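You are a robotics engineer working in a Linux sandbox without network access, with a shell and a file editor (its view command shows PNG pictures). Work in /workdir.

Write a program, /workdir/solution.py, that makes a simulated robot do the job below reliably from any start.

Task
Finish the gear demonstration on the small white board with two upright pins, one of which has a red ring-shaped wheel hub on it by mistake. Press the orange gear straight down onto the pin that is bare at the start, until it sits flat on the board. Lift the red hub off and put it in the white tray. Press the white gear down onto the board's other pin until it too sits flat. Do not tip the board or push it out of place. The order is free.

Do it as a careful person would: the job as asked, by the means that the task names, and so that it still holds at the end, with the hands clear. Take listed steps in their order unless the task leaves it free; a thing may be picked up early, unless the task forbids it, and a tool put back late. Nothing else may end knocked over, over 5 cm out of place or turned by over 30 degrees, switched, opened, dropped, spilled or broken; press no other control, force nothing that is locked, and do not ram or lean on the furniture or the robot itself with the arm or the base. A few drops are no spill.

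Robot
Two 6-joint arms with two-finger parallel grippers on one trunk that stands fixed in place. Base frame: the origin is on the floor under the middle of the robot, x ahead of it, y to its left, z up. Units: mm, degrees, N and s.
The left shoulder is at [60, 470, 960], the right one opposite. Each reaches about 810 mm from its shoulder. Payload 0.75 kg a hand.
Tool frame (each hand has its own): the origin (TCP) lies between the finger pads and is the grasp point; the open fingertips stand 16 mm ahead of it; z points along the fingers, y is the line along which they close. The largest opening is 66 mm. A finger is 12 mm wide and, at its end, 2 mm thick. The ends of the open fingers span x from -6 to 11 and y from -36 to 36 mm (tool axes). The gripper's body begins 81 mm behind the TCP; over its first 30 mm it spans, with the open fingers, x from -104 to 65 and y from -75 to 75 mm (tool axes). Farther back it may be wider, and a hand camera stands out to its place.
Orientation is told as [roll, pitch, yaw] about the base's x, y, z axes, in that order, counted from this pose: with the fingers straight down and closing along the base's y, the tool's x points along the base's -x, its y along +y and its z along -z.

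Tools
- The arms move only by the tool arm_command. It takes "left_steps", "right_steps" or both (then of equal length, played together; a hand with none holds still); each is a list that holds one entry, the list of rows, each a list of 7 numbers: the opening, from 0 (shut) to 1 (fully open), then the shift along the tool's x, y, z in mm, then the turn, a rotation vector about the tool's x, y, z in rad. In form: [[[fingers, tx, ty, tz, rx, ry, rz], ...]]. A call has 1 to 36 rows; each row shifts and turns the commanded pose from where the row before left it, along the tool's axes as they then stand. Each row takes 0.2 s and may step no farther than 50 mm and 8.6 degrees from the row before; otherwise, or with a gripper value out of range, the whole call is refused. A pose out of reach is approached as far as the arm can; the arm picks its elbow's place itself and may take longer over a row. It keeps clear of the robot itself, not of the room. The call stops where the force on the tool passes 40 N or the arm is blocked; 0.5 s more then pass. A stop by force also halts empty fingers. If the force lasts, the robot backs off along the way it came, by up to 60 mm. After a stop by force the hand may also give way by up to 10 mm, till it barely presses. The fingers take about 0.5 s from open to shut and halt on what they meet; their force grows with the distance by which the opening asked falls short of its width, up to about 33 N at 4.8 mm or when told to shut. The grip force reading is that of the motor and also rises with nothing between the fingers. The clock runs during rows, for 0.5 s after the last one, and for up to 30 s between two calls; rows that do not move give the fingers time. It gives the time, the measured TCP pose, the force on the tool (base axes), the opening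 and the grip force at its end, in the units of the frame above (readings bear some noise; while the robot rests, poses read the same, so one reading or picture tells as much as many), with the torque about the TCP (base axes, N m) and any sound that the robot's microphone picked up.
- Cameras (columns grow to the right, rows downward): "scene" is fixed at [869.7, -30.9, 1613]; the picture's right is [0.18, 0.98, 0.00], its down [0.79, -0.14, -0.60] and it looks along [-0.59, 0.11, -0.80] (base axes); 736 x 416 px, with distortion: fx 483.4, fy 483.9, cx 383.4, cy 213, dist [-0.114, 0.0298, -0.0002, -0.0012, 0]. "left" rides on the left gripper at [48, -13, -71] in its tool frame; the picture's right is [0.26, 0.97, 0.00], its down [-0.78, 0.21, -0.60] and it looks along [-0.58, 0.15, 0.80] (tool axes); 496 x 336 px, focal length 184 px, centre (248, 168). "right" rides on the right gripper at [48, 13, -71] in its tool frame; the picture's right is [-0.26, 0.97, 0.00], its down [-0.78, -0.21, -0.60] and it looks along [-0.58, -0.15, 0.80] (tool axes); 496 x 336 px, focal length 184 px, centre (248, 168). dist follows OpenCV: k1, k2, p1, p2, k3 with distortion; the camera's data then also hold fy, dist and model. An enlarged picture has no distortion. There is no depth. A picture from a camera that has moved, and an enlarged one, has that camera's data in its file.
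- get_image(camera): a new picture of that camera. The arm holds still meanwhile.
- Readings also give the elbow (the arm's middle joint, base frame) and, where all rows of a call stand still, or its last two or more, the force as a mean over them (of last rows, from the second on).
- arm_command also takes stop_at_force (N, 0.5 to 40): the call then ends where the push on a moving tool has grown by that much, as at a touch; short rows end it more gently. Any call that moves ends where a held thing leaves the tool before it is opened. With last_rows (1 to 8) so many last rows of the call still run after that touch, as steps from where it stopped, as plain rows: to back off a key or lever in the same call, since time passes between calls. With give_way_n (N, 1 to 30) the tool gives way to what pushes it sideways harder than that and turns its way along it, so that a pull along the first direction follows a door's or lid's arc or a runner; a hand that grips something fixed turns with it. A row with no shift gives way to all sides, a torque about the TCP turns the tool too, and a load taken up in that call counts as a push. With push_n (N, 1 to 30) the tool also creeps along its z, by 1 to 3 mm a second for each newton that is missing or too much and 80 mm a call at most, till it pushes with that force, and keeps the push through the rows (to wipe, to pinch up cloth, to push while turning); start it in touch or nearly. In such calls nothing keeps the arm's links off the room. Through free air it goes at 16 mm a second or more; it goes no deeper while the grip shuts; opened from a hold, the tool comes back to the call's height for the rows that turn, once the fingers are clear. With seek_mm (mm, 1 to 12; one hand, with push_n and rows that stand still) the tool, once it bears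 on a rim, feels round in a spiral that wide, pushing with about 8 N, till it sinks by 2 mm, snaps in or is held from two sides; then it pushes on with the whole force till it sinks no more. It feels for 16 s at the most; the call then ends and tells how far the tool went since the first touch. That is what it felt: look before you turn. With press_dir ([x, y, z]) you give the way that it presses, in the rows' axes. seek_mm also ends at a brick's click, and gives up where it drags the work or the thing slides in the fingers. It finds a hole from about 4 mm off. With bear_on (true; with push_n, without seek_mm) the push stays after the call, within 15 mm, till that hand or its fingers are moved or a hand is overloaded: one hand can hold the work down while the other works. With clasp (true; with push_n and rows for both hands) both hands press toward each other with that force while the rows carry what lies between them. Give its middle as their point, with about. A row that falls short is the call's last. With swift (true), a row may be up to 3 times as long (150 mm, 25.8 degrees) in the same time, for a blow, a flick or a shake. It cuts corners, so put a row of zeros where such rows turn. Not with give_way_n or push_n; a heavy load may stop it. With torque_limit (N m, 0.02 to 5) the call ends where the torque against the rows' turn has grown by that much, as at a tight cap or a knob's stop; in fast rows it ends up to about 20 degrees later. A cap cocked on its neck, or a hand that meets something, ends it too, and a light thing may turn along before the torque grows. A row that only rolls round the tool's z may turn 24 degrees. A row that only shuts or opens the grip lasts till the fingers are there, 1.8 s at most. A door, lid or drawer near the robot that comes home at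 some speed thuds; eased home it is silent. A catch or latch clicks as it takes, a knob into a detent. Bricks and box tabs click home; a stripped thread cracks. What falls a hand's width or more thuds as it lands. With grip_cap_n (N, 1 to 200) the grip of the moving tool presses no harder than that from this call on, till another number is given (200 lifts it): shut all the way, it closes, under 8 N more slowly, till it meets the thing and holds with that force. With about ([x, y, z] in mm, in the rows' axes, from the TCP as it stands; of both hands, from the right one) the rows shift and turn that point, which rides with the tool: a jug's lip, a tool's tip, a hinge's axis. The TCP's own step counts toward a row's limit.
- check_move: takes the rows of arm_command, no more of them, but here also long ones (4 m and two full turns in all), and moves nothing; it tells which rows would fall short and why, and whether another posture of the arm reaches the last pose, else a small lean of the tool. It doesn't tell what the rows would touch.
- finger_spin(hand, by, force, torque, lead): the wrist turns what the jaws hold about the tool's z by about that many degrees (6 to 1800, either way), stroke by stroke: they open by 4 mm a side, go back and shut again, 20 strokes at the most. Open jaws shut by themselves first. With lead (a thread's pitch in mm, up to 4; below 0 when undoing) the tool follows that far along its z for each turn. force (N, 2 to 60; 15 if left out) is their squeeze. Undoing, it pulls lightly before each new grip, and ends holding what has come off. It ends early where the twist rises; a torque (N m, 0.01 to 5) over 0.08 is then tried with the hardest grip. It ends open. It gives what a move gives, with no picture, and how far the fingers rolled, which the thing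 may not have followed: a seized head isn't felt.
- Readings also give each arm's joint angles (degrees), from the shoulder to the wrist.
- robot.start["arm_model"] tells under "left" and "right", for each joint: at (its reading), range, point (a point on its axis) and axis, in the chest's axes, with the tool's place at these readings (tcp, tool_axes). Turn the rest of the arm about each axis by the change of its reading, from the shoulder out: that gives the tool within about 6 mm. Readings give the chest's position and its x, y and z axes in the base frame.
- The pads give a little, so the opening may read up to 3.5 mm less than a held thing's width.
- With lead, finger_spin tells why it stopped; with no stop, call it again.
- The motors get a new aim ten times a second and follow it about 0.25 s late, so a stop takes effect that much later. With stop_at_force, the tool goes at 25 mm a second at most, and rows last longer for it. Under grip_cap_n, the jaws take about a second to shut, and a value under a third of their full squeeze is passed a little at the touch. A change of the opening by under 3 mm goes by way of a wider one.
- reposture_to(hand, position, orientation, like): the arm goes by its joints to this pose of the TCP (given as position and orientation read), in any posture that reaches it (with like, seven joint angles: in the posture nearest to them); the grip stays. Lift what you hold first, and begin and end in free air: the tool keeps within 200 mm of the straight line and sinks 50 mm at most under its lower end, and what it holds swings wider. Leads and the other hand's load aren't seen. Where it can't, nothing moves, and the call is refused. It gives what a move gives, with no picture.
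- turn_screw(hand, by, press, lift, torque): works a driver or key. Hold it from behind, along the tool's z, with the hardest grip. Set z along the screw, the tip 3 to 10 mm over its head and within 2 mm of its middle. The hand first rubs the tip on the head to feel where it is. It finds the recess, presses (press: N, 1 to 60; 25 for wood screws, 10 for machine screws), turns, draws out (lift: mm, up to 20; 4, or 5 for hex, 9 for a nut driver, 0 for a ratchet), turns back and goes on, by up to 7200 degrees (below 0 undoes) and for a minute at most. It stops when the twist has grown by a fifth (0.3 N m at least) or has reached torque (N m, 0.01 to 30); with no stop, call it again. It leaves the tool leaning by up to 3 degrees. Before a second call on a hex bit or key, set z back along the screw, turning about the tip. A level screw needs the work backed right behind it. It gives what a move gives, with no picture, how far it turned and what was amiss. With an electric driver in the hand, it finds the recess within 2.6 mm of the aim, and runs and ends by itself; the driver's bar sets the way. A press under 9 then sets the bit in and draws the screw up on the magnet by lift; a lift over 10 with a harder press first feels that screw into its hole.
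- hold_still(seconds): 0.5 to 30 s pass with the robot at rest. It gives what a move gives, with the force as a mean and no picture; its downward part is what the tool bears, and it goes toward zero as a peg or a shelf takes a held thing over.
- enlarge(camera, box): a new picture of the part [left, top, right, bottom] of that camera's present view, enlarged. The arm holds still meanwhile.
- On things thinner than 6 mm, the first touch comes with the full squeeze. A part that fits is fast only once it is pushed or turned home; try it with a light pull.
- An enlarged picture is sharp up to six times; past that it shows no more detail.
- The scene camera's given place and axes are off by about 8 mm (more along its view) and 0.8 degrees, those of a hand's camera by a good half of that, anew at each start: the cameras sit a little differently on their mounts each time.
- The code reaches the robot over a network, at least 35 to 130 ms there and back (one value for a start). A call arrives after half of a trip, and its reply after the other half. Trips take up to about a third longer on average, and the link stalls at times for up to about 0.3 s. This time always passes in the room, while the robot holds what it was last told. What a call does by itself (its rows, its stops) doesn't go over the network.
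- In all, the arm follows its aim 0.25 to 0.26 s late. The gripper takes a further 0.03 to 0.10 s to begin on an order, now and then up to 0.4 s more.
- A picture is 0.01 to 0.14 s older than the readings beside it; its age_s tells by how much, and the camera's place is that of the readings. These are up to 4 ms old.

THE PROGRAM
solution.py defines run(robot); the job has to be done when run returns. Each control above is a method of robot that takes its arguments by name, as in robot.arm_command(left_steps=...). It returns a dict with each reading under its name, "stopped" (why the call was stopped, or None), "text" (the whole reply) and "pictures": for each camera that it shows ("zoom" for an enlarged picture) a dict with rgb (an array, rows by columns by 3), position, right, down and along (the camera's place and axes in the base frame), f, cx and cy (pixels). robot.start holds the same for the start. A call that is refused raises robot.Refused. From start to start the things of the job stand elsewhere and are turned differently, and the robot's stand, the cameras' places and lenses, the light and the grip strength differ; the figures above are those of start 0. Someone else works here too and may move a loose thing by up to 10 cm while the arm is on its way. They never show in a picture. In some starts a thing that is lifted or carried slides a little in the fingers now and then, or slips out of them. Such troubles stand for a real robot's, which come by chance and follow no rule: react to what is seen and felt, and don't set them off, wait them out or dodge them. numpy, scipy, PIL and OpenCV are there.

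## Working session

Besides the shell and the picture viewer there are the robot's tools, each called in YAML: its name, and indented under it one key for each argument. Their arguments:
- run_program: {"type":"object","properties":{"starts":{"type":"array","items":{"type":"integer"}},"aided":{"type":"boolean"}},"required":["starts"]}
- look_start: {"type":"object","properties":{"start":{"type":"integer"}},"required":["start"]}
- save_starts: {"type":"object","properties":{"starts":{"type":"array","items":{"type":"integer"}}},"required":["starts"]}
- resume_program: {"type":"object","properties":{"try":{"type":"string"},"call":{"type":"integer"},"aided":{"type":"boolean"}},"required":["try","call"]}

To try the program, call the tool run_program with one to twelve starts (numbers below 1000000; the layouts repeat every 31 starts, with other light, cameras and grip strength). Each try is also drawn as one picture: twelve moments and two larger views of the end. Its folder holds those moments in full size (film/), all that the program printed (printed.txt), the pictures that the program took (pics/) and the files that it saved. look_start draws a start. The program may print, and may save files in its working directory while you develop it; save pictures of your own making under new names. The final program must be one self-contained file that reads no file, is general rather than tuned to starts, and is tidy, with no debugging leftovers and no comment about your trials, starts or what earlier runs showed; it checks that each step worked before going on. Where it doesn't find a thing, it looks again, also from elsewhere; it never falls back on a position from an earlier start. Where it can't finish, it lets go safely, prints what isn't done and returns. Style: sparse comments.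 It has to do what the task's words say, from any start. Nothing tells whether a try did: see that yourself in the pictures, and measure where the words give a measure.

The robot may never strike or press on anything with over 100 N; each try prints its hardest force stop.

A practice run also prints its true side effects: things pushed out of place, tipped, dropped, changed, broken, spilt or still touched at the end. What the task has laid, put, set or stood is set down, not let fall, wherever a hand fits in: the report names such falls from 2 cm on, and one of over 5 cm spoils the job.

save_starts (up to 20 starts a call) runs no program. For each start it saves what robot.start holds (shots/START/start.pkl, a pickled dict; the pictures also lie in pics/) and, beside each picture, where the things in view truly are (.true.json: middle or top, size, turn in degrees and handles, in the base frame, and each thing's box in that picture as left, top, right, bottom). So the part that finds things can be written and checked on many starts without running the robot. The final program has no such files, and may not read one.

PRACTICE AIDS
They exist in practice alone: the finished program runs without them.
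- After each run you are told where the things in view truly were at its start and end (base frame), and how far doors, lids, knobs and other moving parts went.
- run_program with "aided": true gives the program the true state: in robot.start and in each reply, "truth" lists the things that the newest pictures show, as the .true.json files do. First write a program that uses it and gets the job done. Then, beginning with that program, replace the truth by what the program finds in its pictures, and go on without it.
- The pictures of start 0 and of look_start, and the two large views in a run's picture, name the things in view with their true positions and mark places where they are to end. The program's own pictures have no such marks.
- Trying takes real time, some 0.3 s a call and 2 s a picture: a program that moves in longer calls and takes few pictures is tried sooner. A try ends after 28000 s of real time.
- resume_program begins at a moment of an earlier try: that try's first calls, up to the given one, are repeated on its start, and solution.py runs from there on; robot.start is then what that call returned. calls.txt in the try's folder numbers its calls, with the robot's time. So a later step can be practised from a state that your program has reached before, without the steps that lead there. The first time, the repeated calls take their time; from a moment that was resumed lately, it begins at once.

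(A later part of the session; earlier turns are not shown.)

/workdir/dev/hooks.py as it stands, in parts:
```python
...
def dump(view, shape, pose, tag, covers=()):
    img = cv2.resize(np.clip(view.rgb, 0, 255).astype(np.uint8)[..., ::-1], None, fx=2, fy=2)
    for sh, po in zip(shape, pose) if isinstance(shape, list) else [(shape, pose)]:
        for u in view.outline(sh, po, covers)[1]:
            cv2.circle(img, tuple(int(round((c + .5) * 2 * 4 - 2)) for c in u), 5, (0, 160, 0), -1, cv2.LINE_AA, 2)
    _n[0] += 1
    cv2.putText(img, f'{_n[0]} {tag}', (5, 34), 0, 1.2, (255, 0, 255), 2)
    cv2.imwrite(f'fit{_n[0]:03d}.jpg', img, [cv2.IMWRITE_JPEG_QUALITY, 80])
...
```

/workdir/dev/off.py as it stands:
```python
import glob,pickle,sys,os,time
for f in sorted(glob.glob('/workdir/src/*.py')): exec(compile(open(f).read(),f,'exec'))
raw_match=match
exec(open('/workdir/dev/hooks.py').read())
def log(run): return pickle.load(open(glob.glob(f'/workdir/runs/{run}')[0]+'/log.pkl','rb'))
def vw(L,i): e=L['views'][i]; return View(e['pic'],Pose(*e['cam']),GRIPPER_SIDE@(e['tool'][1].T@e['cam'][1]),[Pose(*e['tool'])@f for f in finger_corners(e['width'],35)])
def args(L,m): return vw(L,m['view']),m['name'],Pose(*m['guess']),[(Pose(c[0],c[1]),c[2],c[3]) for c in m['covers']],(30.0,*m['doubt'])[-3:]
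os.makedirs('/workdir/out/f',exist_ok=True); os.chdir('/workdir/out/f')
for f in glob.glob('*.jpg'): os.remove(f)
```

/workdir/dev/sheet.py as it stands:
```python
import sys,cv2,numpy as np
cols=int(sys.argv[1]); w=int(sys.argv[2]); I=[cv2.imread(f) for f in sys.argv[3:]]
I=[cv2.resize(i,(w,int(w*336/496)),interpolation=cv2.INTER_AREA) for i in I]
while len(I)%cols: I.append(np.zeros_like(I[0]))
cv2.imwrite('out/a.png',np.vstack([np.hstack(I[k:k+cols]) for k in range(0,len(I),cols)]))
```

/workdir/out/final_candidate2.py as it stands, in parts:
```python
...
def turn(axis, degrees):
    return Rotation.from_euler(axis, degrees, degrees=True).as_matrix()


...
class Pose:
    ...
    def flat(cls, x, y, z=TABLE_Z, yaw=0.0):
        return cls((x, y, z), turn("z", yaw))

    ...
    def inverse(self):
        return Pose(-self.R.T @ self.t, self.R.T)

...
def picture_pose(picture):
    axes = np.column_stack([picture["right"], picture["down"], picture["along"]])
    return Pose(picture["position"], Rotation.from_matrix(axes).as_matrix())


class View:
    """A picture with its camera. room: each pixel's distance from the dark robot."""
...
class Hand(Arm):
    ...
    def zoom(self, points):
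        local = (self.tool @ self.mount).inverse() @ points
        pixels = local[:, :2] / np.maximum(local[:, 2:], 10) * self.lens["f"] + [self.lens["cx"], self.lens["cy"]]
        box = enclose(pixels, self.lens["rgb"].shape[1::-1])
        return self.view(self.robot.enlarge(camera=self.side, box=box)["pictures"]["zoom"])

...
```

```bash
cd /workdir && cat > dev/t_317.py <<'E'
import json
exec(open('/workdir/dev/off.py').read())
from PIL import Image
np.set_printoptions(precision=1,suppress=True)
import re
def load(run,n):
    f=f'/workdir/runs/{run}/pics/{n:03d}_zoom'
    J=json.load(open(f+'.json')); J['rgb']=np.array(Image.open(f+'.png').convert('RGB')); return J
run='031_start317'
ns=[int(f[-12:-9]) for f in sorted(glob.glob(f'/workdir/runs/{run}/pics/*zoom.png'))]
ns=[n for n in ns if 126<=n<=152]
print(load(run,152).keys())
w=None;o=None
for n in ns:
    p=load(run,n); cam=picture_pose(p)
    v=View(p,cam,turn('y',0)@[0,1,0.3]*1.0)
    if w is None:
        best=max(raw_match(v,'white',cam@Pose([x,y,z],cam.R.T),(),(30,10,4)) for x in (-10,10) for y in (0,15,30) for z in (85,100))
        w=cam.inverse()@best.pose; continue
    fw=raw_match(v,'white',cam@w,(),(30,10,4)); w=cam.inverse()@fw.pose
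    if o is None: o=Pose.flat(*(fw.pose.t+[-58,0,-24]),0)
    fo=raw_match(v,'orange',o,[(fw.pose,32,9)],(30,10,4)); o=fo.pose
    rel=fo.pose.inverse()@fw.pose; d=fo.pose.R@rel.t
    print(n,'cam',cam.t,f'white q{fw.quality:.2f}',w.t,f'orange q{fo.quality:.2f} dist {np.hypot(*rel.t[:2]):.1f} h {rel.t[2]:.1f} tilt {rel.tilt:.1f}',d)
    dump(v,[gear_outline]*2,[fw.pose,fo.pose],str(n))
E
python dev/t_317.py; python dev/sheet.py 3 500 $(ls out/f/fit*.jpg | tail -6)
```

```text
dict_keys(['position', 'right', 'down', 'along', 'f', 'cx', 'cy', 'age_s', 'rgb'])
130 cam [ 434.9   79.1 1001.4] white q0.95 [  2.1 -16.   96.8] orange q1.00 dist 60.5 h 28.2 tilt 0.7 [58.8 11.8 29.4]
132 cam [433.7  75.2 999.6] white q0.92 [  2.1 -16.   96.7] orange q1.00 dist 58.7 h 26.9 tilt 2.0 [57.8  3.3 28.5]
135 cam [433.6  76.6 998.4] white q0.93 [  2.1 -16.   96.8] orange q0.98 dist 58.6 h 26.4 tilt 2.9 [58.   3.  27.7]
137 cam [433.4  79.7 997.2] white q0.90 [  2.1 -16.   96.8] orange q0.96 dist 58.2 h 25.6 tilt 4.2 [57.6  4.2 26.6]
139 cam [434.3  80.2 996.6] white q0.92 [  2.1 -16.   96.8] orange q0.96 dist 59.1 h 25.3 tilt 4.8 [58.6  4.5 26.2]
143 cam [ 433.5   84.9 1003. ] white q0.94 [  2.1 -16.   96.8] orange q0.96 dist 59.0 h 32.8 tilt 7.3 [58.1  5.9 33.9]
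145 cam [ 433.9   85.8 1001.5] white q0.96 [  2.1 -16.   96.8] orange q0.98 dist 58.8 h 30.7 tilt 7.3 [57.9  7.  31.6]
148 cam [434.2  85.8 995.6] white q0.93 [  2.1 -16.   96.8] orange q0.94 dist 59.2 h 24.6 tilt 7.6 [58.3  7.  25.7]
150 cam [435.7  85.8 997.2] white q0.94 [  2.1 -16.   96.8] orange q0.98 dist 60.8 h 26.2 tilt 7.2 [59.8  7.5 27.3]
152 cam [434.   85.3 994.9] white q0.94 [  2.1 -16.   96.8] orange q1.00 dist 59.5 h 24.6 tilt 7.6 [58.7  6.6 25.5]
```

View /workdir/out/a.png

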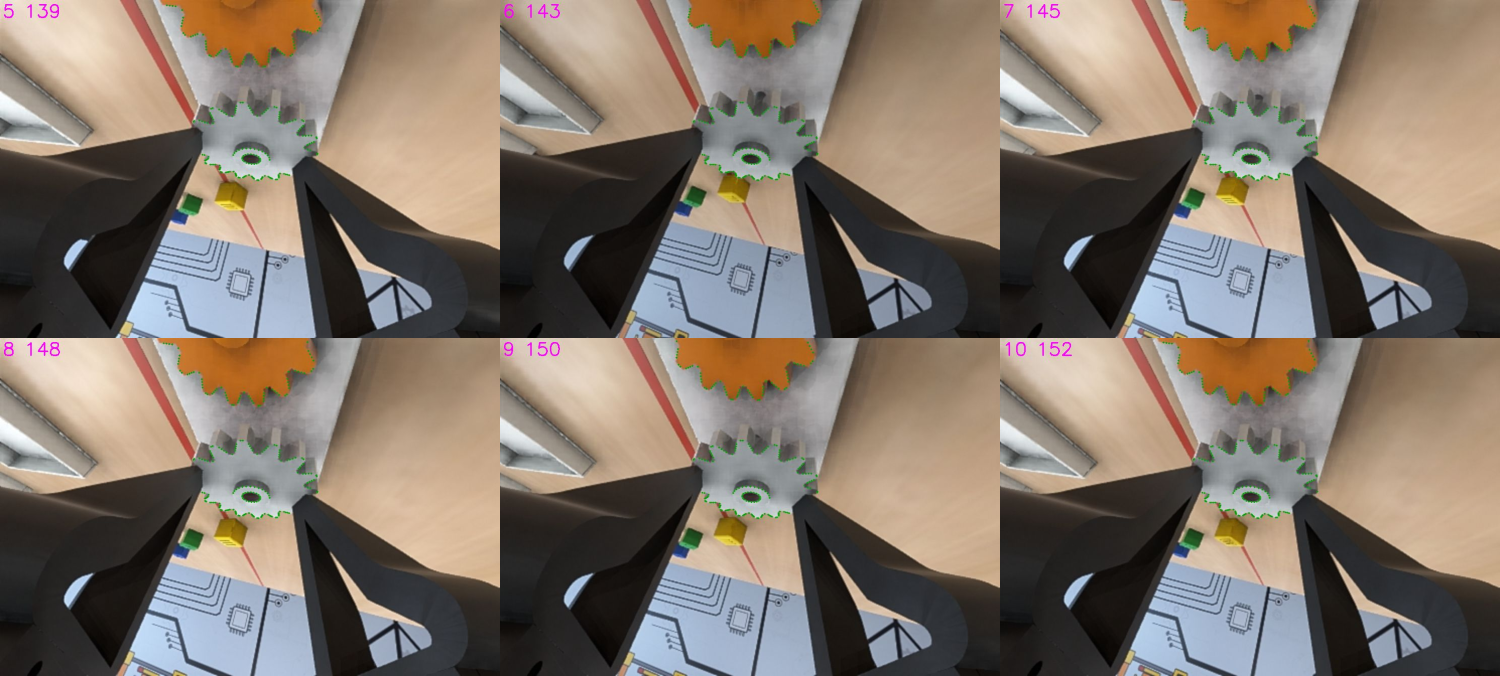

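```bash
cd /workdir && md5sum solution.py && wc -l src/*.py && cat src/d_job.py
```

```text
3cd6def37c7b1181a25987f9d02b694e  solution.py
  487 src/a_vision.py
  167 src/b_arm.py
   71 src/c_eye.py
  600 src/d_job.py
 1325 total


# ---------------------------------------------------------------- the job

HOME = {"orange": "board", "hub": "tray", "white": "board"}
GEAR_PIN = {"orange": PIN_X[0], "white": PIN_X[1]}
SIZES = {**DISCS, **BOXES, "pin": (PIN_RADIUS, PIN_TOP)}
FLOORS = {"board": BOARD_HEIGHT, "tray": TRAY_FLOOR}
BODY = {"orange": GEAR_ROOT, "white": GEAR_ROOT, "hub": HUB_RADIUS}
PAD, TOE = np.array([3.5, 0.0, 14.0]), np.array([11.0, 0.0, 17.2])
BITE = 7.2
CARRY_Z = TABLE_Z + PIN_TOP + 13
LEANS, EASY_LEAN = range(10, 50, 5), 35
SIDE_VIEW = 36  # seen more nearly along the board, a held gear hides the board's end
PARKINGS = (0, 25, -20)
WORK_MIDDLE, WORK_HALF = (480, 0), (270, 560)
ATTEMPTS = 9


def grasp_pose(part, azimuth, lean, height=GEAR_HEIGHT):
    """The tool pose with the pads astride a disc and the fingertips just clear of what it lies on."""
    R = attitude(azimuth, lean)
    t = -R @ PAD
    t[2] = height - BITE - (R @ TOE)[2]
    return Pose(part.t, rotation_onto(UP, part.R[:, 2])) @ Pose(t, R)


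def at_height(pose, z):
    return Pose.flat(*pose.t[:2], z, pose.yaw)


class Job:
    def __init__(self, robot):
        self.robot = robot
        self.hands = [Hand(robot, "left"), Hand(robot, "right")]
        self.parts = {}
        self.table, self.scene_error = None, np.zeros(3)
        self.riding = {}
        self.fallen = set()
        self.bad_spots, self.failed_azimuths = [], []
        self.done = set()

    # ------------------------------------------------------------ where things are

    def note(self, name, pose):
        self.parts[name] = pose
        self.riding.pop(name, None)
        if name == "board":
            self.parts.update({rider: pose @ place for rider, place in self.riding.items()})
        elif name in DISCS:
            place = self.parts["board"].inverse() @ pose
            if all(abs(place.t[:2]) < BOARD_HALF) and place.t[2] > BOARD_HEIGHT / 2:
                self.riding[name] = place

    def goal(self, name):
        if name == "hub":
            return self.parts["tray"] @ Pose(TRAY_FLOOR * UP)
        return self.parts["board"] @ Pose((GEAR_PIN[name], 0, BOARD_HEIGHT))

    def covers(self, hand, name):
        """The discs that may hide a part from a hand's camera."""
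        poses = {other: hand.load if other == hand.holding else self.parts[other]
                 for other in DISCS if other != name and (other == hand.holding or other in self.riding)}
        covers = [(pose, DISCS[other][0] + 1, DISCS[other][1]) for other, pose in poses.items()]
        return covers + [(pose, BOSS_RADIUS, BOSS_HEIGHT) for other, pose in poses.items() if other != "hub"]

    def clearance(self, points, name, flare=0.0):
        """Distance of points at a part's underside from all other things, less a flare with their height."""
        room = np.full(len(points), 1000.0)
        pins = [("pin", self.parts["board"] @ Pose((x, 0, 0))) for x in PIN_X]
        for other, pose in [*self.parts.items(), *pins]:
            local = pose.inverse() @ points
            size, height = SIZES[other]
            if other not in BOXES:
                distance = np.hypot(local[:, 0], local[:, 1]) - size
            else:
                distance = np.linalg.norm(np.maximum(abs(local[:, :2]) - size, 0), axis=1)
                if other == "tray":
                    distance += np.maximum((size - abs(local[:, :2])).min(1) - 7, 0)
            above = height - local[:, 2]
            if other != name:
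                room = np.where(above > 2, np.minimum(room, distance - flare * above), room)
        return room

    def scene_plan(self):
        view = View(self.robot.get_image(camera="scene")["pictures"]["scene"])
        view.camera = view.camera.shifted(self.scene_error)
        return Plan(view, WORK_MIDDLE, WORK_HALF, TABLE_Z + 10)

    def overview(self, names):
        """Rough places from the scene camera; returns the names still to be seen."""
        plan = self.scene_plan()
        for index, name in enumerate(names):
            if not self.spot(plan, name):
                return names[index:]
        return []

    def box_under(self, point, margin=0.0):
        return [box for box in BOXES if box in self.parts
                and all(abs(self.parts[box].inverse() @ (*point[:2], TABLE_Z))[:2] < np.add(BOXES[box][0], margin))]

    def ground(self, point):
        return TABLE_Z + max([FLOORS[box] for box in self.box_under(point)], default=0)

    def spot(self, plan, name):
        """Take the likeliest place of a part in a plan as its rough pose."""
        known = self.parts.get(name)
        near = (known or self.parts["board"]).t if self.parts else plan.candidates("hub")[0][1:3]
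        best, least = None, 0.5 if name in BOXES else 0.6
        for sign in [name, "teeth"] if name == "white" else [name]:
            for score, x, y, yaw in plan.candidates(sign):
                distance = gap((x, y), near)
                score -= 0.3 * ramp(distance, 250, 450) if self.parts else distance > BOARD_HALF[0]
                mistaken = sign in ("white", *BOXES) and set(self.box_under((x, y), 10)) - {name}
                if score > least and not mistaken:
                    best, least = Pose.flat(x, y, TABLE_Z, yaw), score
        if best is None:
            return False
        if name in BOXES:
            ahead = known.yaw if known else heading(np.subtract(near[:2], best.t[:2]))
            best = at_height(best.spun(180 * (abs(wrap(best.yaw - ahead)) > 90)), TABLE_Z)
        else:
            best = at_height(best, self.ground(best.t))
        self.note(name, best)
        return True

    def survey(self):
        missing = ["board", "tray", *DISCS]
        for outward in PARKINGS:
            for hand in self.hands:
                self.park(hand, outward)
            missing = self.overview(missing)
            if not missing:
                break
        else:
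            raise Failure(f"could not find the {missing[0]}")
        footprints = [self.parts[name] @ corners(BOXES[name][0], 0) for name in BOXES]
        footprints += [ring(self.parts[name], BODY[name]) for name in DISCS]
        self.table = cv2.convexHull(np.vstack(footprints)[:, :2].astype(np.float32))

    def align_scene(self, hand):
        """Correct the scene camera's places by a close look at the board."""
        rough = self.parts["board"].t
        self.locate(hand, "board")
        if gap(rough, self.parts["board"].t) < 50:
            self.scene_error = (self.parts["board"].t - rough) * [1, 1, 0]
            self.table += self.scene_error[:2].astype(np.float32)
            for name in {"tray", *DISCS} - set(self.riding):
                self.parts[name] = self.parts[name].shifted(self.scene_error)
        self.see(hand, "hub")

    def extent(self, name):
        """Points around a part, for framing it."""
        if name in DISCS:
            return ring(self.parts[name], DISCS[name][0] + 13)
        half, height = BOXES[name]
        return self.parts[name] @ np.vstack([corners(np.add(half, 15), z) for z in (0, height)])

    def see(self, hand, name, view=None, placed=False):
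        """Measure a part that lies about where it is expected (placed: just there).

        What lies flat also levels the hand.
        """
        known, shared = self.parts[name], view is not None
        view = view or hand.zoom(self.extent(name))
        view.camera = hand.tool @ hand.mount
        doubt = (0.95 if placed else 30.0, *((3.0, 2.0) if hand.levelled else (10.0, 4.0)))
        fit = match(view, name, known, self.covers(hand, name), doubt)
        pose = fit.pose
        needed = PLAUSIBLE if placed or name in DISCS else LIKELY
        if fit.quality < needed or fit.spread > (9.0 if name == "tray" else 1.0):
            return False
        if name in DISCS and not has_colour(view, name, pose):
            return False
        if hand.levelled:
            flat = pose.tilt < 3 and abs(pose.t[2] - known.t[2]) < 4 and known.tilt < 0.01
        else:
            flat = pose.tilt < 9
        if name == "tray" and hand.levelled:
            pose = at_height(pose, TABLE_Z)
        elif name in BOXES or flat and not shared:
            pose = hand.relevel(pose, known)
        self.note(name, pose)
        return True

    def see_load(self, hand, view=None):
        """Measure how the held part sits in the fingers."""
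        name = hand.holding
        if hand.width > 2 * BODY[name] - 12:
            view = view or hand.zoom(ring(hand.load, DISCS[name][0] + 12))
            fit = match(view, name, hand.load)
            needed = PLAUSIBLE if np.linalg.norm(fit.pose.t - hand.load.t) < 1.5 else LIKELY
            if fit.quality > needed and np.linalg.norm(hand.tool.inverse() @ fit.pose.t - PAD) < 25:
                hand.held = hand.tool.inverse() @ fit.pose
                return
        raise Failure(f"lost hold of the {name}")

    def hover(self, hand, name, aside=(0, 0)):
        """Go to where the camera sees a part between the fingers."""
        point = self.parts[name].t + [*aside, 0]
        azimuth = hand.azimuth(point)
        if hand.holding:
            lean = np.degrees(np.arccos(-hand.tool.R[2, 2]))
            pose = grasp_pose(Pose((*point[:2], CARRY_Z + 4)), azimuth, lean)
        else:
            pose = grasp_pose(Pose((*point[:2], max(point[2], TABLE_Z + BOARD_HEIGHT))), azimuth,
                              min(self.lean(hand, point), EASY_LEAN))
            close = name in DISCS and not any(aside)
            pose = pose @ Pose((0, 0, -50) if close else (20, 0, -110))
        self.travel(hand, hand.pulled_in(pose, EASY_REACH + 8))

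    def glimpse(self, hand, name):
        """Take the rough place of a part from a hand camera's whole picture."""
        height = TABLE_Z + SIZES[name][1]
        return self.spot(Plan(hand.snapshot(), self.parts[name].t, (165, 165), height, self.covers(hand, name)), name)

    def search(self, hand, name, aside=(0, 0)):
        """Look for a part with the hand camera, at and around its last known place."""
        self.hover(hand, name, aside)
        if not hand.calibrated and not hand.levelled:
            hand.calibrate()
        if not any(aside) and self.see(hand, name):
            return True
        for _ in range(2):
            if not self.glimpse(hand, name):
                return False
            self.hover(hand, name)
            if self.see(hand, name):
                return True
        return False

    def locate(self, hand, name):
        """Find a part: where it was, else anywhere in the scene camera's view, else from around its place."""
        last = self.parts[name]
        if self.search(hand, name):
            return
        for outward in PARKINGS:
            for other in self.hands:
                if not other.holding:
                    self.park(other, outward)
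            if not self.overview([name]) and self.search(hand, name):
                return
        for aside in ((70, 70), (70, -70), (-70, 70), (-70, -70)):
            self.note(name, last)
            if self.search(hand, name, aside):
                return
        self.note(name, last)
        raise Failure(f"could not find the {name}")

    # ------------------------------------------------------------ moving about

    def travel(self, hand, pose):
        """Rise clear of everything, then go to a pose."""
        tool = hand.tool
        lift = CARRY_Z - (hand.load.t[2] if hand.holding else (tool @ TOE)[2])
        raised = hand.pulled_in(tool.shifted(lift * UP), LONGEST_REACH)
        stops = [raised] if lift > 4 and gap(tool.t, pose.t) > 6 else []
        hand.parked = None
        hand.move(*stops, pose, pace=20 if hand.holding else 30)

    def park(self, hand, outward=0):
        azimuth = (outward - 15) * np.sign(hand.shoulder[1])
        point = hand.shoulder + 270 * turn("z", azimuth)[:, 0]
        pose = Pose((*point[:2], TABLE_Z + 190), attitude(azimuth, 5))
        if hand.parked != outward:
            if hand.tool.t[2] < TABLE_Z + 100:
                self.travel(hand, hand.pulled_in(hand.tool.shifted(40 * UP - 60 * hand.tool.R[:, 2]), EASY_REACH))
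            hand.move(pose, pace=40)
        hand.parked = outward

    def lean(self, hand, point, aside=0):
        """The least lean of the fingers with which a hand, turned aside, reaches a point."""
        for lean in LEANS:
            pose = grasp_pose(Pose((*point[:2], CARRY_Z)), hand.azimuth(point) + aside, lean)
            if hand.stretch(pose) < EASY_REACH + max(lean - EASY_LEAN, 0):
                return lean
        return np.inf

    def roomiest(self, hand, name, poses, opening, penalties=0):
        """Which of several tool poses at a part is in reach and leaves most room around the fingers."""
        def merit(pose):
            fingers = pose @ [[x, s * (opening / 2 + 3), TOE[2]] for x in (-4, TOE[0]) for s in (-1, 1)]
            fingers[:, 2] = (pose @ TOE)[2] + BITE - DISCS[name][1]
            stretch = hand.stretch(pose.shifted((CARRY_Z - fingers[0, 2]) * UP))
            aside = abs(wrap(heading(-pose.R[:, 0]) - hand.azimuth(pose.t)))
            return (min(self.clearance(fingers, name, 0.55).min(), 3) - 0.05 * aside
                    - 10 * max(stretch - EASY_REACH - 10, 0))
        return np.argmax(np.subtract([merit(pose) for pose in poses], penalties))

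    def free_spot(self, name, hands):
        """A clear place that the hands reach, well among the other things so that it is on the table."""
        (left, low), (right, high) = self.table[:, 0].min(0), self.table[:, 0].max(0)
        points = np.array([(x, y, TABLE_Z) for x in np.arange(left, right, 10) for y in np.arange(low, high, 10)
                           if all(gap((x, y), spot) > 50 for spot in self.bad_spots)], float)
        inset = np.array([cv2.pointPolygonTest(self.table, (x, y), True) for x, y, _ in points])
        farthest = np.max([np.linalg.norm(points[:, :2] - hand.shoulder[:2], axis=1) for hand in hands], axis=0)
        merit = (np.minimum(self.clearance(points, name), 62) + 0.15 * np.minimum(inset, 55)
                 - 0.02 * farthest - 0.5 * np.maximum(farthest - 640, 0))
        best = points[np.where(inset > 8, merit, -np.inf).argmax()]
        return Pose((*best[:2], self.ground(best)))

    # ------------------------------------------------------------ handling

    def choose_grasp(self, hand, name, least_lean):
        """The azimuth and lean for taking a part, away from those that have just failed."""
        part = self.parts[name]
        options = [(hand.azimuth(part.t) + aside, lean) for aside in range(-90, 91, 5)
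                   for lean in range(least_lean, min(least_lean + 20, max(LEANS)) + 1, 10)]
        penalties = [0.4 * lean + sum(3 * (abs(wrap(azimuth - other)) < 20) for other in self.failed_azimuths)
                     for azimuth, lean in options]
        poses = [grasp_pose(part, *option, DISCS[name][1]) for option in options]
        return options[self.roomiest(hand, name, poses, hand.opening, penalties)]

    def pick(self, hand, name, least_lean):
        hand.opening = 2 * BODY[name] + 12
        azimuth, lean = self.choose_grasp(hand, name, least_lean)
        self.failed_azimuths.append(azimuth)
        grasp = grasp_pose(self.parts[name], azimuth, lean, DISCS[name][1])
        for tolerance in (2.0, 2.0, 2.3, 2.6, 3.0, 3.0):
            hand.settle(grasp.shifted(14 * UP))
            if not self.see(hand, name):
                raise Failure(f"the {name} is not where it was")
            grasp = grasp_pose(self.parts[name], azimuth, lean, DISCS[name][1])
            if gap(grasp.t, hand.tool.t) < tolerance and np.linalg.norm(to_rotvec(grasp.R.T @ hand.tool.R)) < 0.025:
                break
        else:
            raise Failure(f"could not line up with the {name}")
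        hand.lower(hand.tool.t[2] - grasp.t[2], 4)
        if hand.tool.t[2] - grasp.t[2] > 0.7:
            hand.lower(min(hand.tool.t[2] - grasp.t[2], 3))
        if hand.tool.t[2] - grasp.t[2] > 2.5:
            raise Failure(f"the fingers met something beside the {name}")
        hand.holding, hand.held = name, hand.tool.inverse() @ self.parts[name]
        hand.grip(0, 5)
        if abs(hand.width + 1.5 - 2 * BODY[name]) > 4:
            raise Failure(f"the grip on the {name} is wrong")
        self.riding.pop(name, None)
        self.fallen.discard(name)
        self.failed_azimuths.clear()
        hand.move(hand.tool.shifted((CARRY_Z - hand.load.t[2]) * UP), pace=8)
        self.see_load(hand)

    def pose_over(self, hand, place, yaws=range(0, 360, 5), penalties=0):
        """The best tool pose that lays the held part at a place, turned to one of the yaws."""
        poses = [Pose(place.t, turn("z", yaw)) @ hand.held.inverse() for yaw in yaws]
        return poses[self.roomiest(hand, hand.holding, poses, 2 * BODY[hand.holding] + 7, penalties)]

    def release(self, hand):
        name, load = hand.holding, hand.load
        hand.relax()
        hand.grip(2 * BODY[name] + 7)
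        hand.holding = None
        hand.move(hand.tool.shifted(22 * UP), pace=6)
        hand.opening = FULL_OPENING
        return load

    def set_down(self, hand, place):
        """Lower the held part onto a level surface and let go once that bears it."""
        name = hand.holding
        yaw = (self.pose_over(hand, place) @ hand.held).yaw
        self.travel(hand, Pose.flat(*place.t[:2], CARRY_Z, yaw) @ hand.held.inverse())
        self.see_load(hand)
        hand.move(Pose.flat(*place.t[:2], place.t[2] + 6, yaw) @ hand.held.inverse(), pace=6, free=False)
        for _ in range(5):
            before = hand.tool.t[2]
            depth = np.clip(hand.load.t[2] - place.t[2] + 1, 3, 7)
            hand.lower(depth)
            if before - hand.tool.t[2] < 1.2:
                break
        if abs(hand.load.t[2] - place.t[2]) > 10:
            self.bad_spots.append(place.t)
            raise Failure(f"no level place for the {name}")
        self.note(name, at_height(self.release(hand), place.t[2]))

    def see_over_board(self, hand):
        """Measure the held gear and the board under it in one picture."""
        view = hand.zoom(np.vstack([self.extent("board"), ring(hand.load, GEAR_TIP + 5)]))
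        self.see_load(hand, view)
        for gear in self.mounted():
            # A gear is surer to find than the plain edges of the board, so it leads the search.
            if self.see(hand, gear, view):
                self.parts["board"] = self.parts["board"].shifted((self.parts[gear].t - self.goal(gear).t) * [1, 1, 0])
                self.note(gear, self.parts[gear])
                return self.see(hand, "board", view, placed=True)
        return self.see(hand, "board", view)

    def mounted(self):
        return [gear for gear in GEAR_PIN if gear in self.done]

    def mounting_yaw(self, hand, tried):
        """A yaw of the held gear on the board at which its teeth mesh, best with the board's end in view."""
        name, board = hand.holding, self.parts["board"]
        yaws = np.arange(0, 360, 5)
        for gear in self.mounted():
            yaws = board.yaw - self.parts[gear].yaw + (np.arange(TEETH) + 0.5) * 360 / TEETH
        sight = heading(-(hand.held.inverse() @ hand.mount.t)) - heading([GEAR_PIN[name], 0])
        penalties = 3.0 * (abs(wrap(yaws + sight)) < SIDE_VIEW)
        for other in tried:
            penalties += 1.5 * (abs(wrap(yaws - other)) < 15)
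        return (self.pose_over(hand, self.goal(name), yaws + board.yaw, penalties) @ hand.held).yaw - board.yaw

    def thread(self, hand, yaw):
        """Steer the held gear over its pin and lower it; tells whether the pin went in."""
        name, pin_top = hand.holding, TABLE_Z + PIN_TOP
        nudges = [0.0, 0.6, -0.7]  # along the line of sight, where the camera is least sure

        def over_pin(z):
            gear = self.goal(name) @ Pose.flat(0, 0, z - TABLE_Z - BOARD_HEIGHT, yaw)
            return (gear @ hand.held.inverse()).shifted(nudges[0] * hand.tool.R[:, 0] * [1, 1, 0] - hand.stray())

        self.travel(hand, over_pin(CARRY_Z))
        for look in range(18):
            before = self.goal(name).t - hand.rise * UP
            if not self.see_over_board(hand):
                break
            change = self.goal(name).t - hand.rise * UP - before
            jump = np.linalg.norm(change)
            miss = (over_pin(pin_top) @ hand.held.t - hand.load.t)[:2]
            height = hand.load.t[2] - pin_top
            if np.hypot(*miss) < min(0.6 + 0.04 * look, 0.9) and hand.load.tilt < 1.2 and height < 5.5 and jump < 2.5:
                hand.lower(max(height, -3) + 5, aside=miss)
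                if 0.8 < pin_top - hand.load.t[2] <= 2.5:
                    hand.lower(3)
                if pin_top - hand.load.t[2] > 2.5:
                    return True
                del nudges[0]
            if hand.load.t[2] < pin_top + 1.2:
                hand.move(hand.tool.shifted((pin_top + 5 - hand.load.t[2]) * UP), pace=4, free=False)
            if not nudges:
                break
            if jump > 12:
                self.travel(hand, over_pin(CARRY_Z))
            else:
                damping = 0.4 * (height < 9 and jump < 1.5)
                hand.settle(over_pin(pin_top + (6 if height > 9 else 3.2)).shifted(-damping * change * [1, 1, 0]))
        return False

    def mount(self, hand):
        """Line the held gear's bore up with its pin and press it down onto the board."""
        name, tried = hand.holding, []
        for _ in range(5):
            board, yaw = self.parts["board"], self.mounting_yaw(hand, tried)
            if self.thread(hand, yaw):
                break
            self.locate(hand, "board")
            if gap(board.t, self.parts["board"].t) < 15:
                tried.append(yaw)
        else:
            raise Failure(f"the {name} gear did not find its pin")
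        seat = self.goal(name).t
        hand.lower(hand.load.t[2] - seat[2] + 1.5, aside=(seat - hand.load.t)[:2])
        for _ in range(2):
            if hand.load.t[2] - seat[2] > 0.7:
                hand.lower(2)
        self.note(name, at_height(self.release(hand), seat[2]))

    def put_in_tray(self, hand):
        for _ in range(3):
            place = self.goal("hub")
            self.travel(hand, self.pose_over(hand, place).shifted((CARRY_Z - TABLE_Z) * UP))
            if not self.glimpse(hand, "tray"):
                self.locate(hand, "tray")
            if gap(place.t, self.goal("hub").t) < 25:
                break
        self.set_down(hand, self.goal("hub"))

    def in_place(self, name):
        place = self.goal(name).inverse() @ self.parts[name]
        if name == "hub":
            return all(abs(place.t[:2]) < np.subtract(TRAY_HALF, HUB_RADIUS - 3)) and place.t[2] < 7 and place.tilt < 9
        return gap(place.t, (0, 0)) < 8 and place.t[2] < 3.5 and place.tilt < 4

    def check(self, hand, name):
        """Look whether a part is where it belongs, if possible with both in one picture."""
        box = HOME[name]
        for _ in range(2):
            self.hover(hand, box)
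            view = hand.zoom(self.extent(box))
            if self.see(hand, box, view) and self.see(hand, name, view):
                break
            self.locate(hand, box)
            self.locate(hand, name)
        return self.in_place(name)

    def route(self, hand, name):
        """The lean with which a hand takes a part, and whether it goes all the way to the goal."""
        aside = SIDE_VIEW * (name == "white")
        there = {other: self.lean(other, self.goal(name).t, aside) for other in self.hands}
        here = self.lean(hand, self.parts[name].t)
        if max(here, there[hand]) <= max(min(there.values()), EASY_LEAN):
            return max(here, there[hand]), True
        return max(here, self.lean(hand, self.free_spot(name, self.hands).t)), False

    def choose(self, name, present=None):
        """The hand for a part; one that is already there is kept if it does nearly as well."""
        def cost(hand):
            lean, direct = self.route(hand, name)
            return lean + 100 * (not direct) - 6 * (hand is present), gap(hand.shoulder, self.parts[name].t)
        return min(self.hands, key=cost)

    def let_go(self, hand):
        """After a mishap: put down what is still held and get clear."""
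        name = hand.holding
        if name and hand.width > 2 * BODY[name] - 12 and hand.load.t[2] > self.parts[name].t[2] + 5:
            for _ in range(3):
                with suppress(Failure):
                    self.set_down(hand, self.free_spot(name, [hand]))
                    break
        if hand.holding:
            self.note(name, at_height(hand.load, self.ground(hand.load.t)))
            self.fallen.add(name)
            hand.holding = None
        with suppress(Failure):
            hand.grip(FULL_OPENING)
        with suppress(Failure):
            lift = max(CARRY_Z - (hand.tool @ TOE)[2], 0)
            hand.move(hand.pulled_in(hand.tool.shifted(lift * UP), LONGEST_REACH), pace=10)

    def approach(self, hand, name):
        for other in self.hands:
            if other is not hand:
                self.park(other)
        if not any(other.levelled for other in self.hands):
            self.align_scene(hand)
        if name in self.fallen and not hand.levelled:
            self.locate(hand, HOME[name])
        self.locate(hand, name)

    def carry(self, hand, name):
        """Take a part to its goal, or to where the other hand reaches it; tells whether it is in place."""
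        near = gap(self.parts[name].t, self.goal(name).t) < (TRAY_HALF[0] if name == "hub" else BODY[name])
        if near and self.check(hand, name):
            return True
        lean, direct = self.route(hand, name)
        if lean == np.inf:
            raise Failure(f"the {name} or its place is out of reach")
        self.pick(hand, name, lean)
        if not direct:
            self.set_down(hand, self.free_spot(name, self.hands))
            return False
        if name == "hub":
            self.put_in_tray(hand)
        else:
            self.mount(hand)
        return self.check(hand, name)

    def bring(self, name):
        trouble = f"the {name} does not stay in place"
        for _ in range(ATTEMPTS):
            hand = self.choose(name)
            try:
                self.approach(hand, name)
                better = self.choose(name, hand)
                if better is not hand:
                    hand = better
                    self.approach(hand, name)
                if self.carry(hand, name):
                    self.note(name, at_height(self.parts[name], self.goal(name).t[2]))
                    self.done.add(name)
                    return
            except Failure as failure:
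                trouble = failure
                self.let_go(hand)
        raise Failure(trouble)

    def review(self):
        """With the hands clear, strike off what the scene camera shows away from its place."""
        for hand in self.hands:
            self.park(hand)
        plan = self.scene_plan()
        for name, box in (("orange", "board"), ("hub", "tray")):
            part, under = plan.candidates(name)[0], plan.candidates(box)[0]
            if min(part[0], under[0]) > 0.7 and gap(part[1:3], under[1:3]) > max(BOXES[box][0]) - 15:
                self.done.discard(name)


def run(robot):
    job = Job(robot)
    steps = {"orange": "the orange gear is not on its pin", "hub": "the red hub is not in the tray",
             "white": "the white gear is not on its pin"}
    try:
        job.survey()
        for name in steps:
            job.bring(name)
        job.review()
        for name in steps:
            if name not in job.done:
                job.bring(name)
    except Exception as error:
        print("Gave up:", error)
    for hand in job.hands:
        with suppress(Failure, robot.Refused):
            if hand.holding:
                job.let_go(hand)
            job.park(hand)
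    missing = [text for name, text in steps.items() if name not in job.done]
    if missing:
        print("Not done:", "; ".join(missing))
    else:
        print("Done: both gears sit on their pins and the hub is in the tray.")
```

```bash
cd /workdir && cat src/c_eye.py src/b_arm.py
```

```text
# ---------------------------------------------------------------- hand and its camera

GRIPPER_SIDE = turn("y", -20) @ [-1, 0, 0]  # the camera sees its own gripper only on this side of itself


def enclose(pixels, size):
    """The smallest useful zoom box around pixels."""
    size = np.array(size, float)
    low, high = np.clip(pixels.min(0), 0, size), np.clip(pixels.max(0), 0, size)
    half = size * np.clip(((high - low) / size).max(), 1 / 6, 1) / 2
    middle = np.clip((low + high) / 2, half, size - half)
    return [int(round(edge)) for edge in (*(middle - half), *(middle + half))]


def ring(pose, radius):
    return pose @ np.vstack([arc(z * UP, radius, 16)[:, :3] for z in (0, BOSS_HEIGHT)])


class Hand(Arm):
    def __init__(self, robot, side):
        super().__init__(robot, side)
        self.lens = robot.start["pictures"][side]
        self.mount = self.given_mount = self.read.inverse() @ picture_pose(self.lens)
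        self.calibrated = self.levelled = False
        self.holding = self.held = self.parked = None

    @property
    def load(self):
        """Where the held part is."""
        return self.tool @ self.held

    def view(self, picture):
        self.read = picture_pose(picture) @ self.given_mount.inverse()
        before, self.joints = self.joints, self.solve(self.read, self.joints)
        self.learn(before)
        fingers = [self.tool @ finger for finger in finger_corners(self.width, 35)]
        return View(picture, self.tool @ self.mount, GRIPPER_SIDE @ self.mount.R, fingers)

    def snapshot(self):
        return self.view(self.robot.get_image(camera=self.side)["pictures"][self.side])

    def zoom(self, points):
        local = (self.tool @ self.mount).inverse() @ points
        pixels = local[:, :2] / np.maximum(local[:, 2:], 10) * self.lens["f"] + [self.lens["cx"], self.lens["cy"]]
        box = enclose(pixels, self.lens["rgb"].shape[1::-1])
        return self.view(self.robot.enlarge(camera=self.side, box=box)["pictures"]["zoom"])

    def calibrate(self):
        """Find where the camera truly sits, from the outline of the open fingertips."""
        view = self.zoom(ring(self.tool @ Pose(TIP_CORNER - [4, 0, 14]), 42))
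        shade = view.rgb.max(2)
        view.rgb = np.dstack([100 * ramp(shade / np.percentile(shade, 75), 0.25, 0.55)] * 3).astype(np.float32)
        view.room[4:-4, 4:-4] = 10
        outline = finger_outline(self.width)
        start = best_matches(view, lambda eye: outline, [self.tool], 12)[0]
        fit = refine(view, lambda eye: outline, start, self.tool, (10, 10, 0.4, 0.4), 6)
        if fit.quality > LIKELY:
            self.mount = fit.pose.inverse() @ view.camera
            self.calibrated = True

    def relevel(self, seen, known):
        """Correct the hand's height and tilt so that a seen part gets those of the known pose."""
        tool = self.tool
        spin = rotation_onto(seen.R[:, 2], known.R[:, 2])
        place = tool.t + spin @ (seen.t - tool.t)
        self.level = self.read.R.T @ spin @ tool.R
        self.rise += known.t[2] - place[2]
        self.levelled = True
        return Pose((*place[:2], known.t[2]), spin @ seen.R)


# ---------------------------------------------------------------- arm

FINGERS_DOWN = np.diag([-1.0, 1.0, -1.0])
JOINTS = [0, 1, 3, 4, 5, 6]
DEAD_BAND = np.radians([0.15, 1.3, 0.5, 0.17, 0.25, 0.2])
SAG = np.radians([0.0, -1.7, -0.7, 0.0, 0.0, 0.0])
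RUN_UP = np.radians([0.9, 0.8, 1.4, 1.3, -1.5, 1.3])
STRAY_OUTWARD, STRAY_SIDEWAYS = 0.4, 0.5
EASY_REACH, LONGEST_REACH = 578.0, 597.0
FULL_OPENING = 66.0


def attitude(azimuth, lean):
    """Fingers down but leaning out toward the azimuth, closing horizontally."""
    return turn("z", azimuth) @ turn("y", -lean) @ FINGERS_DOWN


def between(a, b, pace, swing=6.0):
    spin = to_rotvec(a.R.T @ b.R)
    count = int(max(np.linalg.norm(b.t - a.t) / pace, np.degrees(np.linalg.norm(spin)) / swing)) + 1
    return [Pose(a.t + (b.t - a.t) * k / count, a.R @ from_rotvec(spin * k / count))
            for k in range(1, count + 1)]


class Arm:
    """Moves one arm, allowing for the sag and the friction of each joint."""

    def __init__(self, robot, side):
        self.robot, self.side = robot, side
        model = robot.start["arm_model"][side]
        chest = Pose(robot.start["chest position"], np.transpose(robot.start["chest axes"]))
        self.zero = np.radians(model["at"])[JOINTS]
        self.points = chest @ np.array(model["point"])[JOINTS]
        axes = np.array(model["axis"])[JOINTS] @ chest.R.T
        self.axes = axes / np.linalg.norm(axes, axis=1, keepdims=True)
        self.home = chest @ Pose(model["tcp"], Rotation.from_matrix(np.transpose(model["tool_axes"])).as_matrix())
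        self.shoulder, self.wrist = self.points[1], self.home.inverse() @ self.points[4]
        self.level, self.rise = np.eye(3), 0.0
        self.joints = self.zero
        self.take(robot.start)
        self.opening = FULL_OPENING
        self.drift, self.play, self.gain = np.zeros(6), np.zeros(6), 0.0
        self.command = self.aim(self.joints, self.play)

    def take(self, reply):
        side = self.side
        self.read = Pose(reply[side + "_position"], turn("xyz", reply[side + "_orientation"]) @ FINGERS_DOWN)
        self.width = reply[side + "_width"]
        self.joints = self.solve(self.read, np.radians(reply[side + "_joint angles"])[JOINTS])

    @property
    def tool(self):
        """The reading, with its height and tilt corrected by what the camera has seen."""
        return Pose(self.read.t + self.rise * UP, self.read.R @ self.level)

    def as_read(self, tool):
        return Pose(tool.t - self.rise * UP, tool.R @ self.level.T)

    def forward(self, joints):
        moved, axes, points = Pose(), [], []
        for axis, point, angle in zip(self.axes, self.points, joints - self.zero):
            axes.append(moved.R @ axis)
            points.append(moved @ point)
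            spin = from_rotvec(axis * angle)
            moved = moved @ Pose(point - spin @ point, spin)
        pose = moved @ self.home
        return pose, np.hstack([np.cross(axes, pose.t - points), axes]).T

    def solve(self, pose, joints):
        for _ in range(40):
            now, jacobian = self.forward(joints)
            step = np.linalg.lstsq(jacobian, np.r_[pose.t - now.t, to_rotvec(pose.R @ now.R.T)], rcond=None)[0]
            joints = joints + step * min(1.0, 0.25 / (abs(step).max() + 1e-12))
            if abs(step).max() < 1e-5:
                break
        return joints

    def stretch(self, tool):
        return float(np.linalg.norm(self.as_read(tool) @ self.wrist - self.shoulder))

    def azimuth(self, point):
        return heading(np.subtract(point[:2], self.shoulder[:2]))

    def pulled_in(self, tool, reach):
        for _ in range(200):
            if self.stretch(tool) <= reach:
                break
            tool = tool.shifted(-3 * turn("z", self.azimuth(tool.t))[:, 0])
        return tool

    def aim(self, joints, play):
        """The command that brings the joints to these angles; play: the way each last turned."""
        lever = np.ones(6)
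        lever[1] = gap(self.forward(joints)[0].t, self.shoulder) / 600
        return self.forward(joints + self.drift + lever * (SAG + play * DEAD_BAND))[0]

    def send(self, commands):
        rows, self.gain = [], 0.0
        for command in commands:
            for pose in between(self.command, command, 48.0, 8.3):
                step = self.command.inverse() @ pose
                rows.append([self.opening / FULL_OPENING, *step.t.tolist(), *to_rotvec(step.R).tolist()])
                self.command = pose
        for first in range(0, len(rows), 36):
            reply = self.robot.arm_command(**{self.side + "_steps": [rows[first:first + 36]]})
            self.take(reply)
            if reply["stopped"]:
                self.command = self.aim(self.joints, self.play)
                raise Failure(f"the {self.side} arm was stopped: {reply['stopped']}")

    def follow(self, path, free=True):
        """Go through joint positions, one to a row."""
        commands, before = [], self.joints
        for joints in path:
            self.play = np.clip(self.play + (joints - before) / np.radians(0.08), -1, 1)
            commands.append(self.aim(joints, self.play))
            before = joints
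        start = self.read
        self.send(commands)
        if free:
            self.gain = 0.7 if np.linalg.norm(self.read.t - start.t) > 5 else 0.45
            self.learn(path[-1])

    def learn(self, wanted):
        """Allow in later moves for what the joints missed in the last free one."""
        self.drift = self.drift + self.gain * np.clip(wanted - self.joints, -0.02, 0.02)

    def path(self, targets, pace):
        pose, path = self.read, [self.joints]
        for target in targets:
            if self.stretch(target) > LONGEST_REACH:
                raise Failure("a place is out of reach")
            for pose in between(pose, self.as_read(target), pace):
                path.append(self.solve(pose, path[-1]))
            path.append(path[-1])
        return path[1:]

    def move(self, *targets, pace=25.0, free=True):
        """Go through tool poses along straight lines."""
        self.follow(self.path(targets, pace), free)

    def settle(self, *targets):
        """Like move, but every joint arrives turning as in a descent, which makes the arm repeat well."""
        path = self.path(targets, 25.0)[:-1]
        end = path.pop()
        self.follow(path + [end - share * RUN_UP for share in (1, 1, 1, 0.6, 0.35, 0.18, 0.08, 0.03, 0, 0)])

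    def lower(self, depth, pace=2.5, aside=(0, 0)):
        """Go down; the soft joints turn any excess into about a newton per mm."""
        end = self.command.shifted([*aside, -depth])
        self.send([pose.shifted([*(end.t - pose.t)[:2], 0]) for pose in between(self.command, end, pace)] + [end])

    def stray(self):
        """How far the tool slides as it starts down: outward, and the way that the first joint ran up."""
        outward = turn("z", self.azimuth(self.tool.t))[:, 0]
        return STRAY_OUTWARD * outward + STRAY_SIDEWAYS * np.cross(self.axes[0], outward)

    def relax(self):
        """Stay put, but stop pressing."""
        self.play = 0.6 * self.play
        self.send([self.aim(self.joints, self.play)])

    def grip(self, opening, rows=4):
        self.opening = opening
        self.send([self.command] * rows)
```

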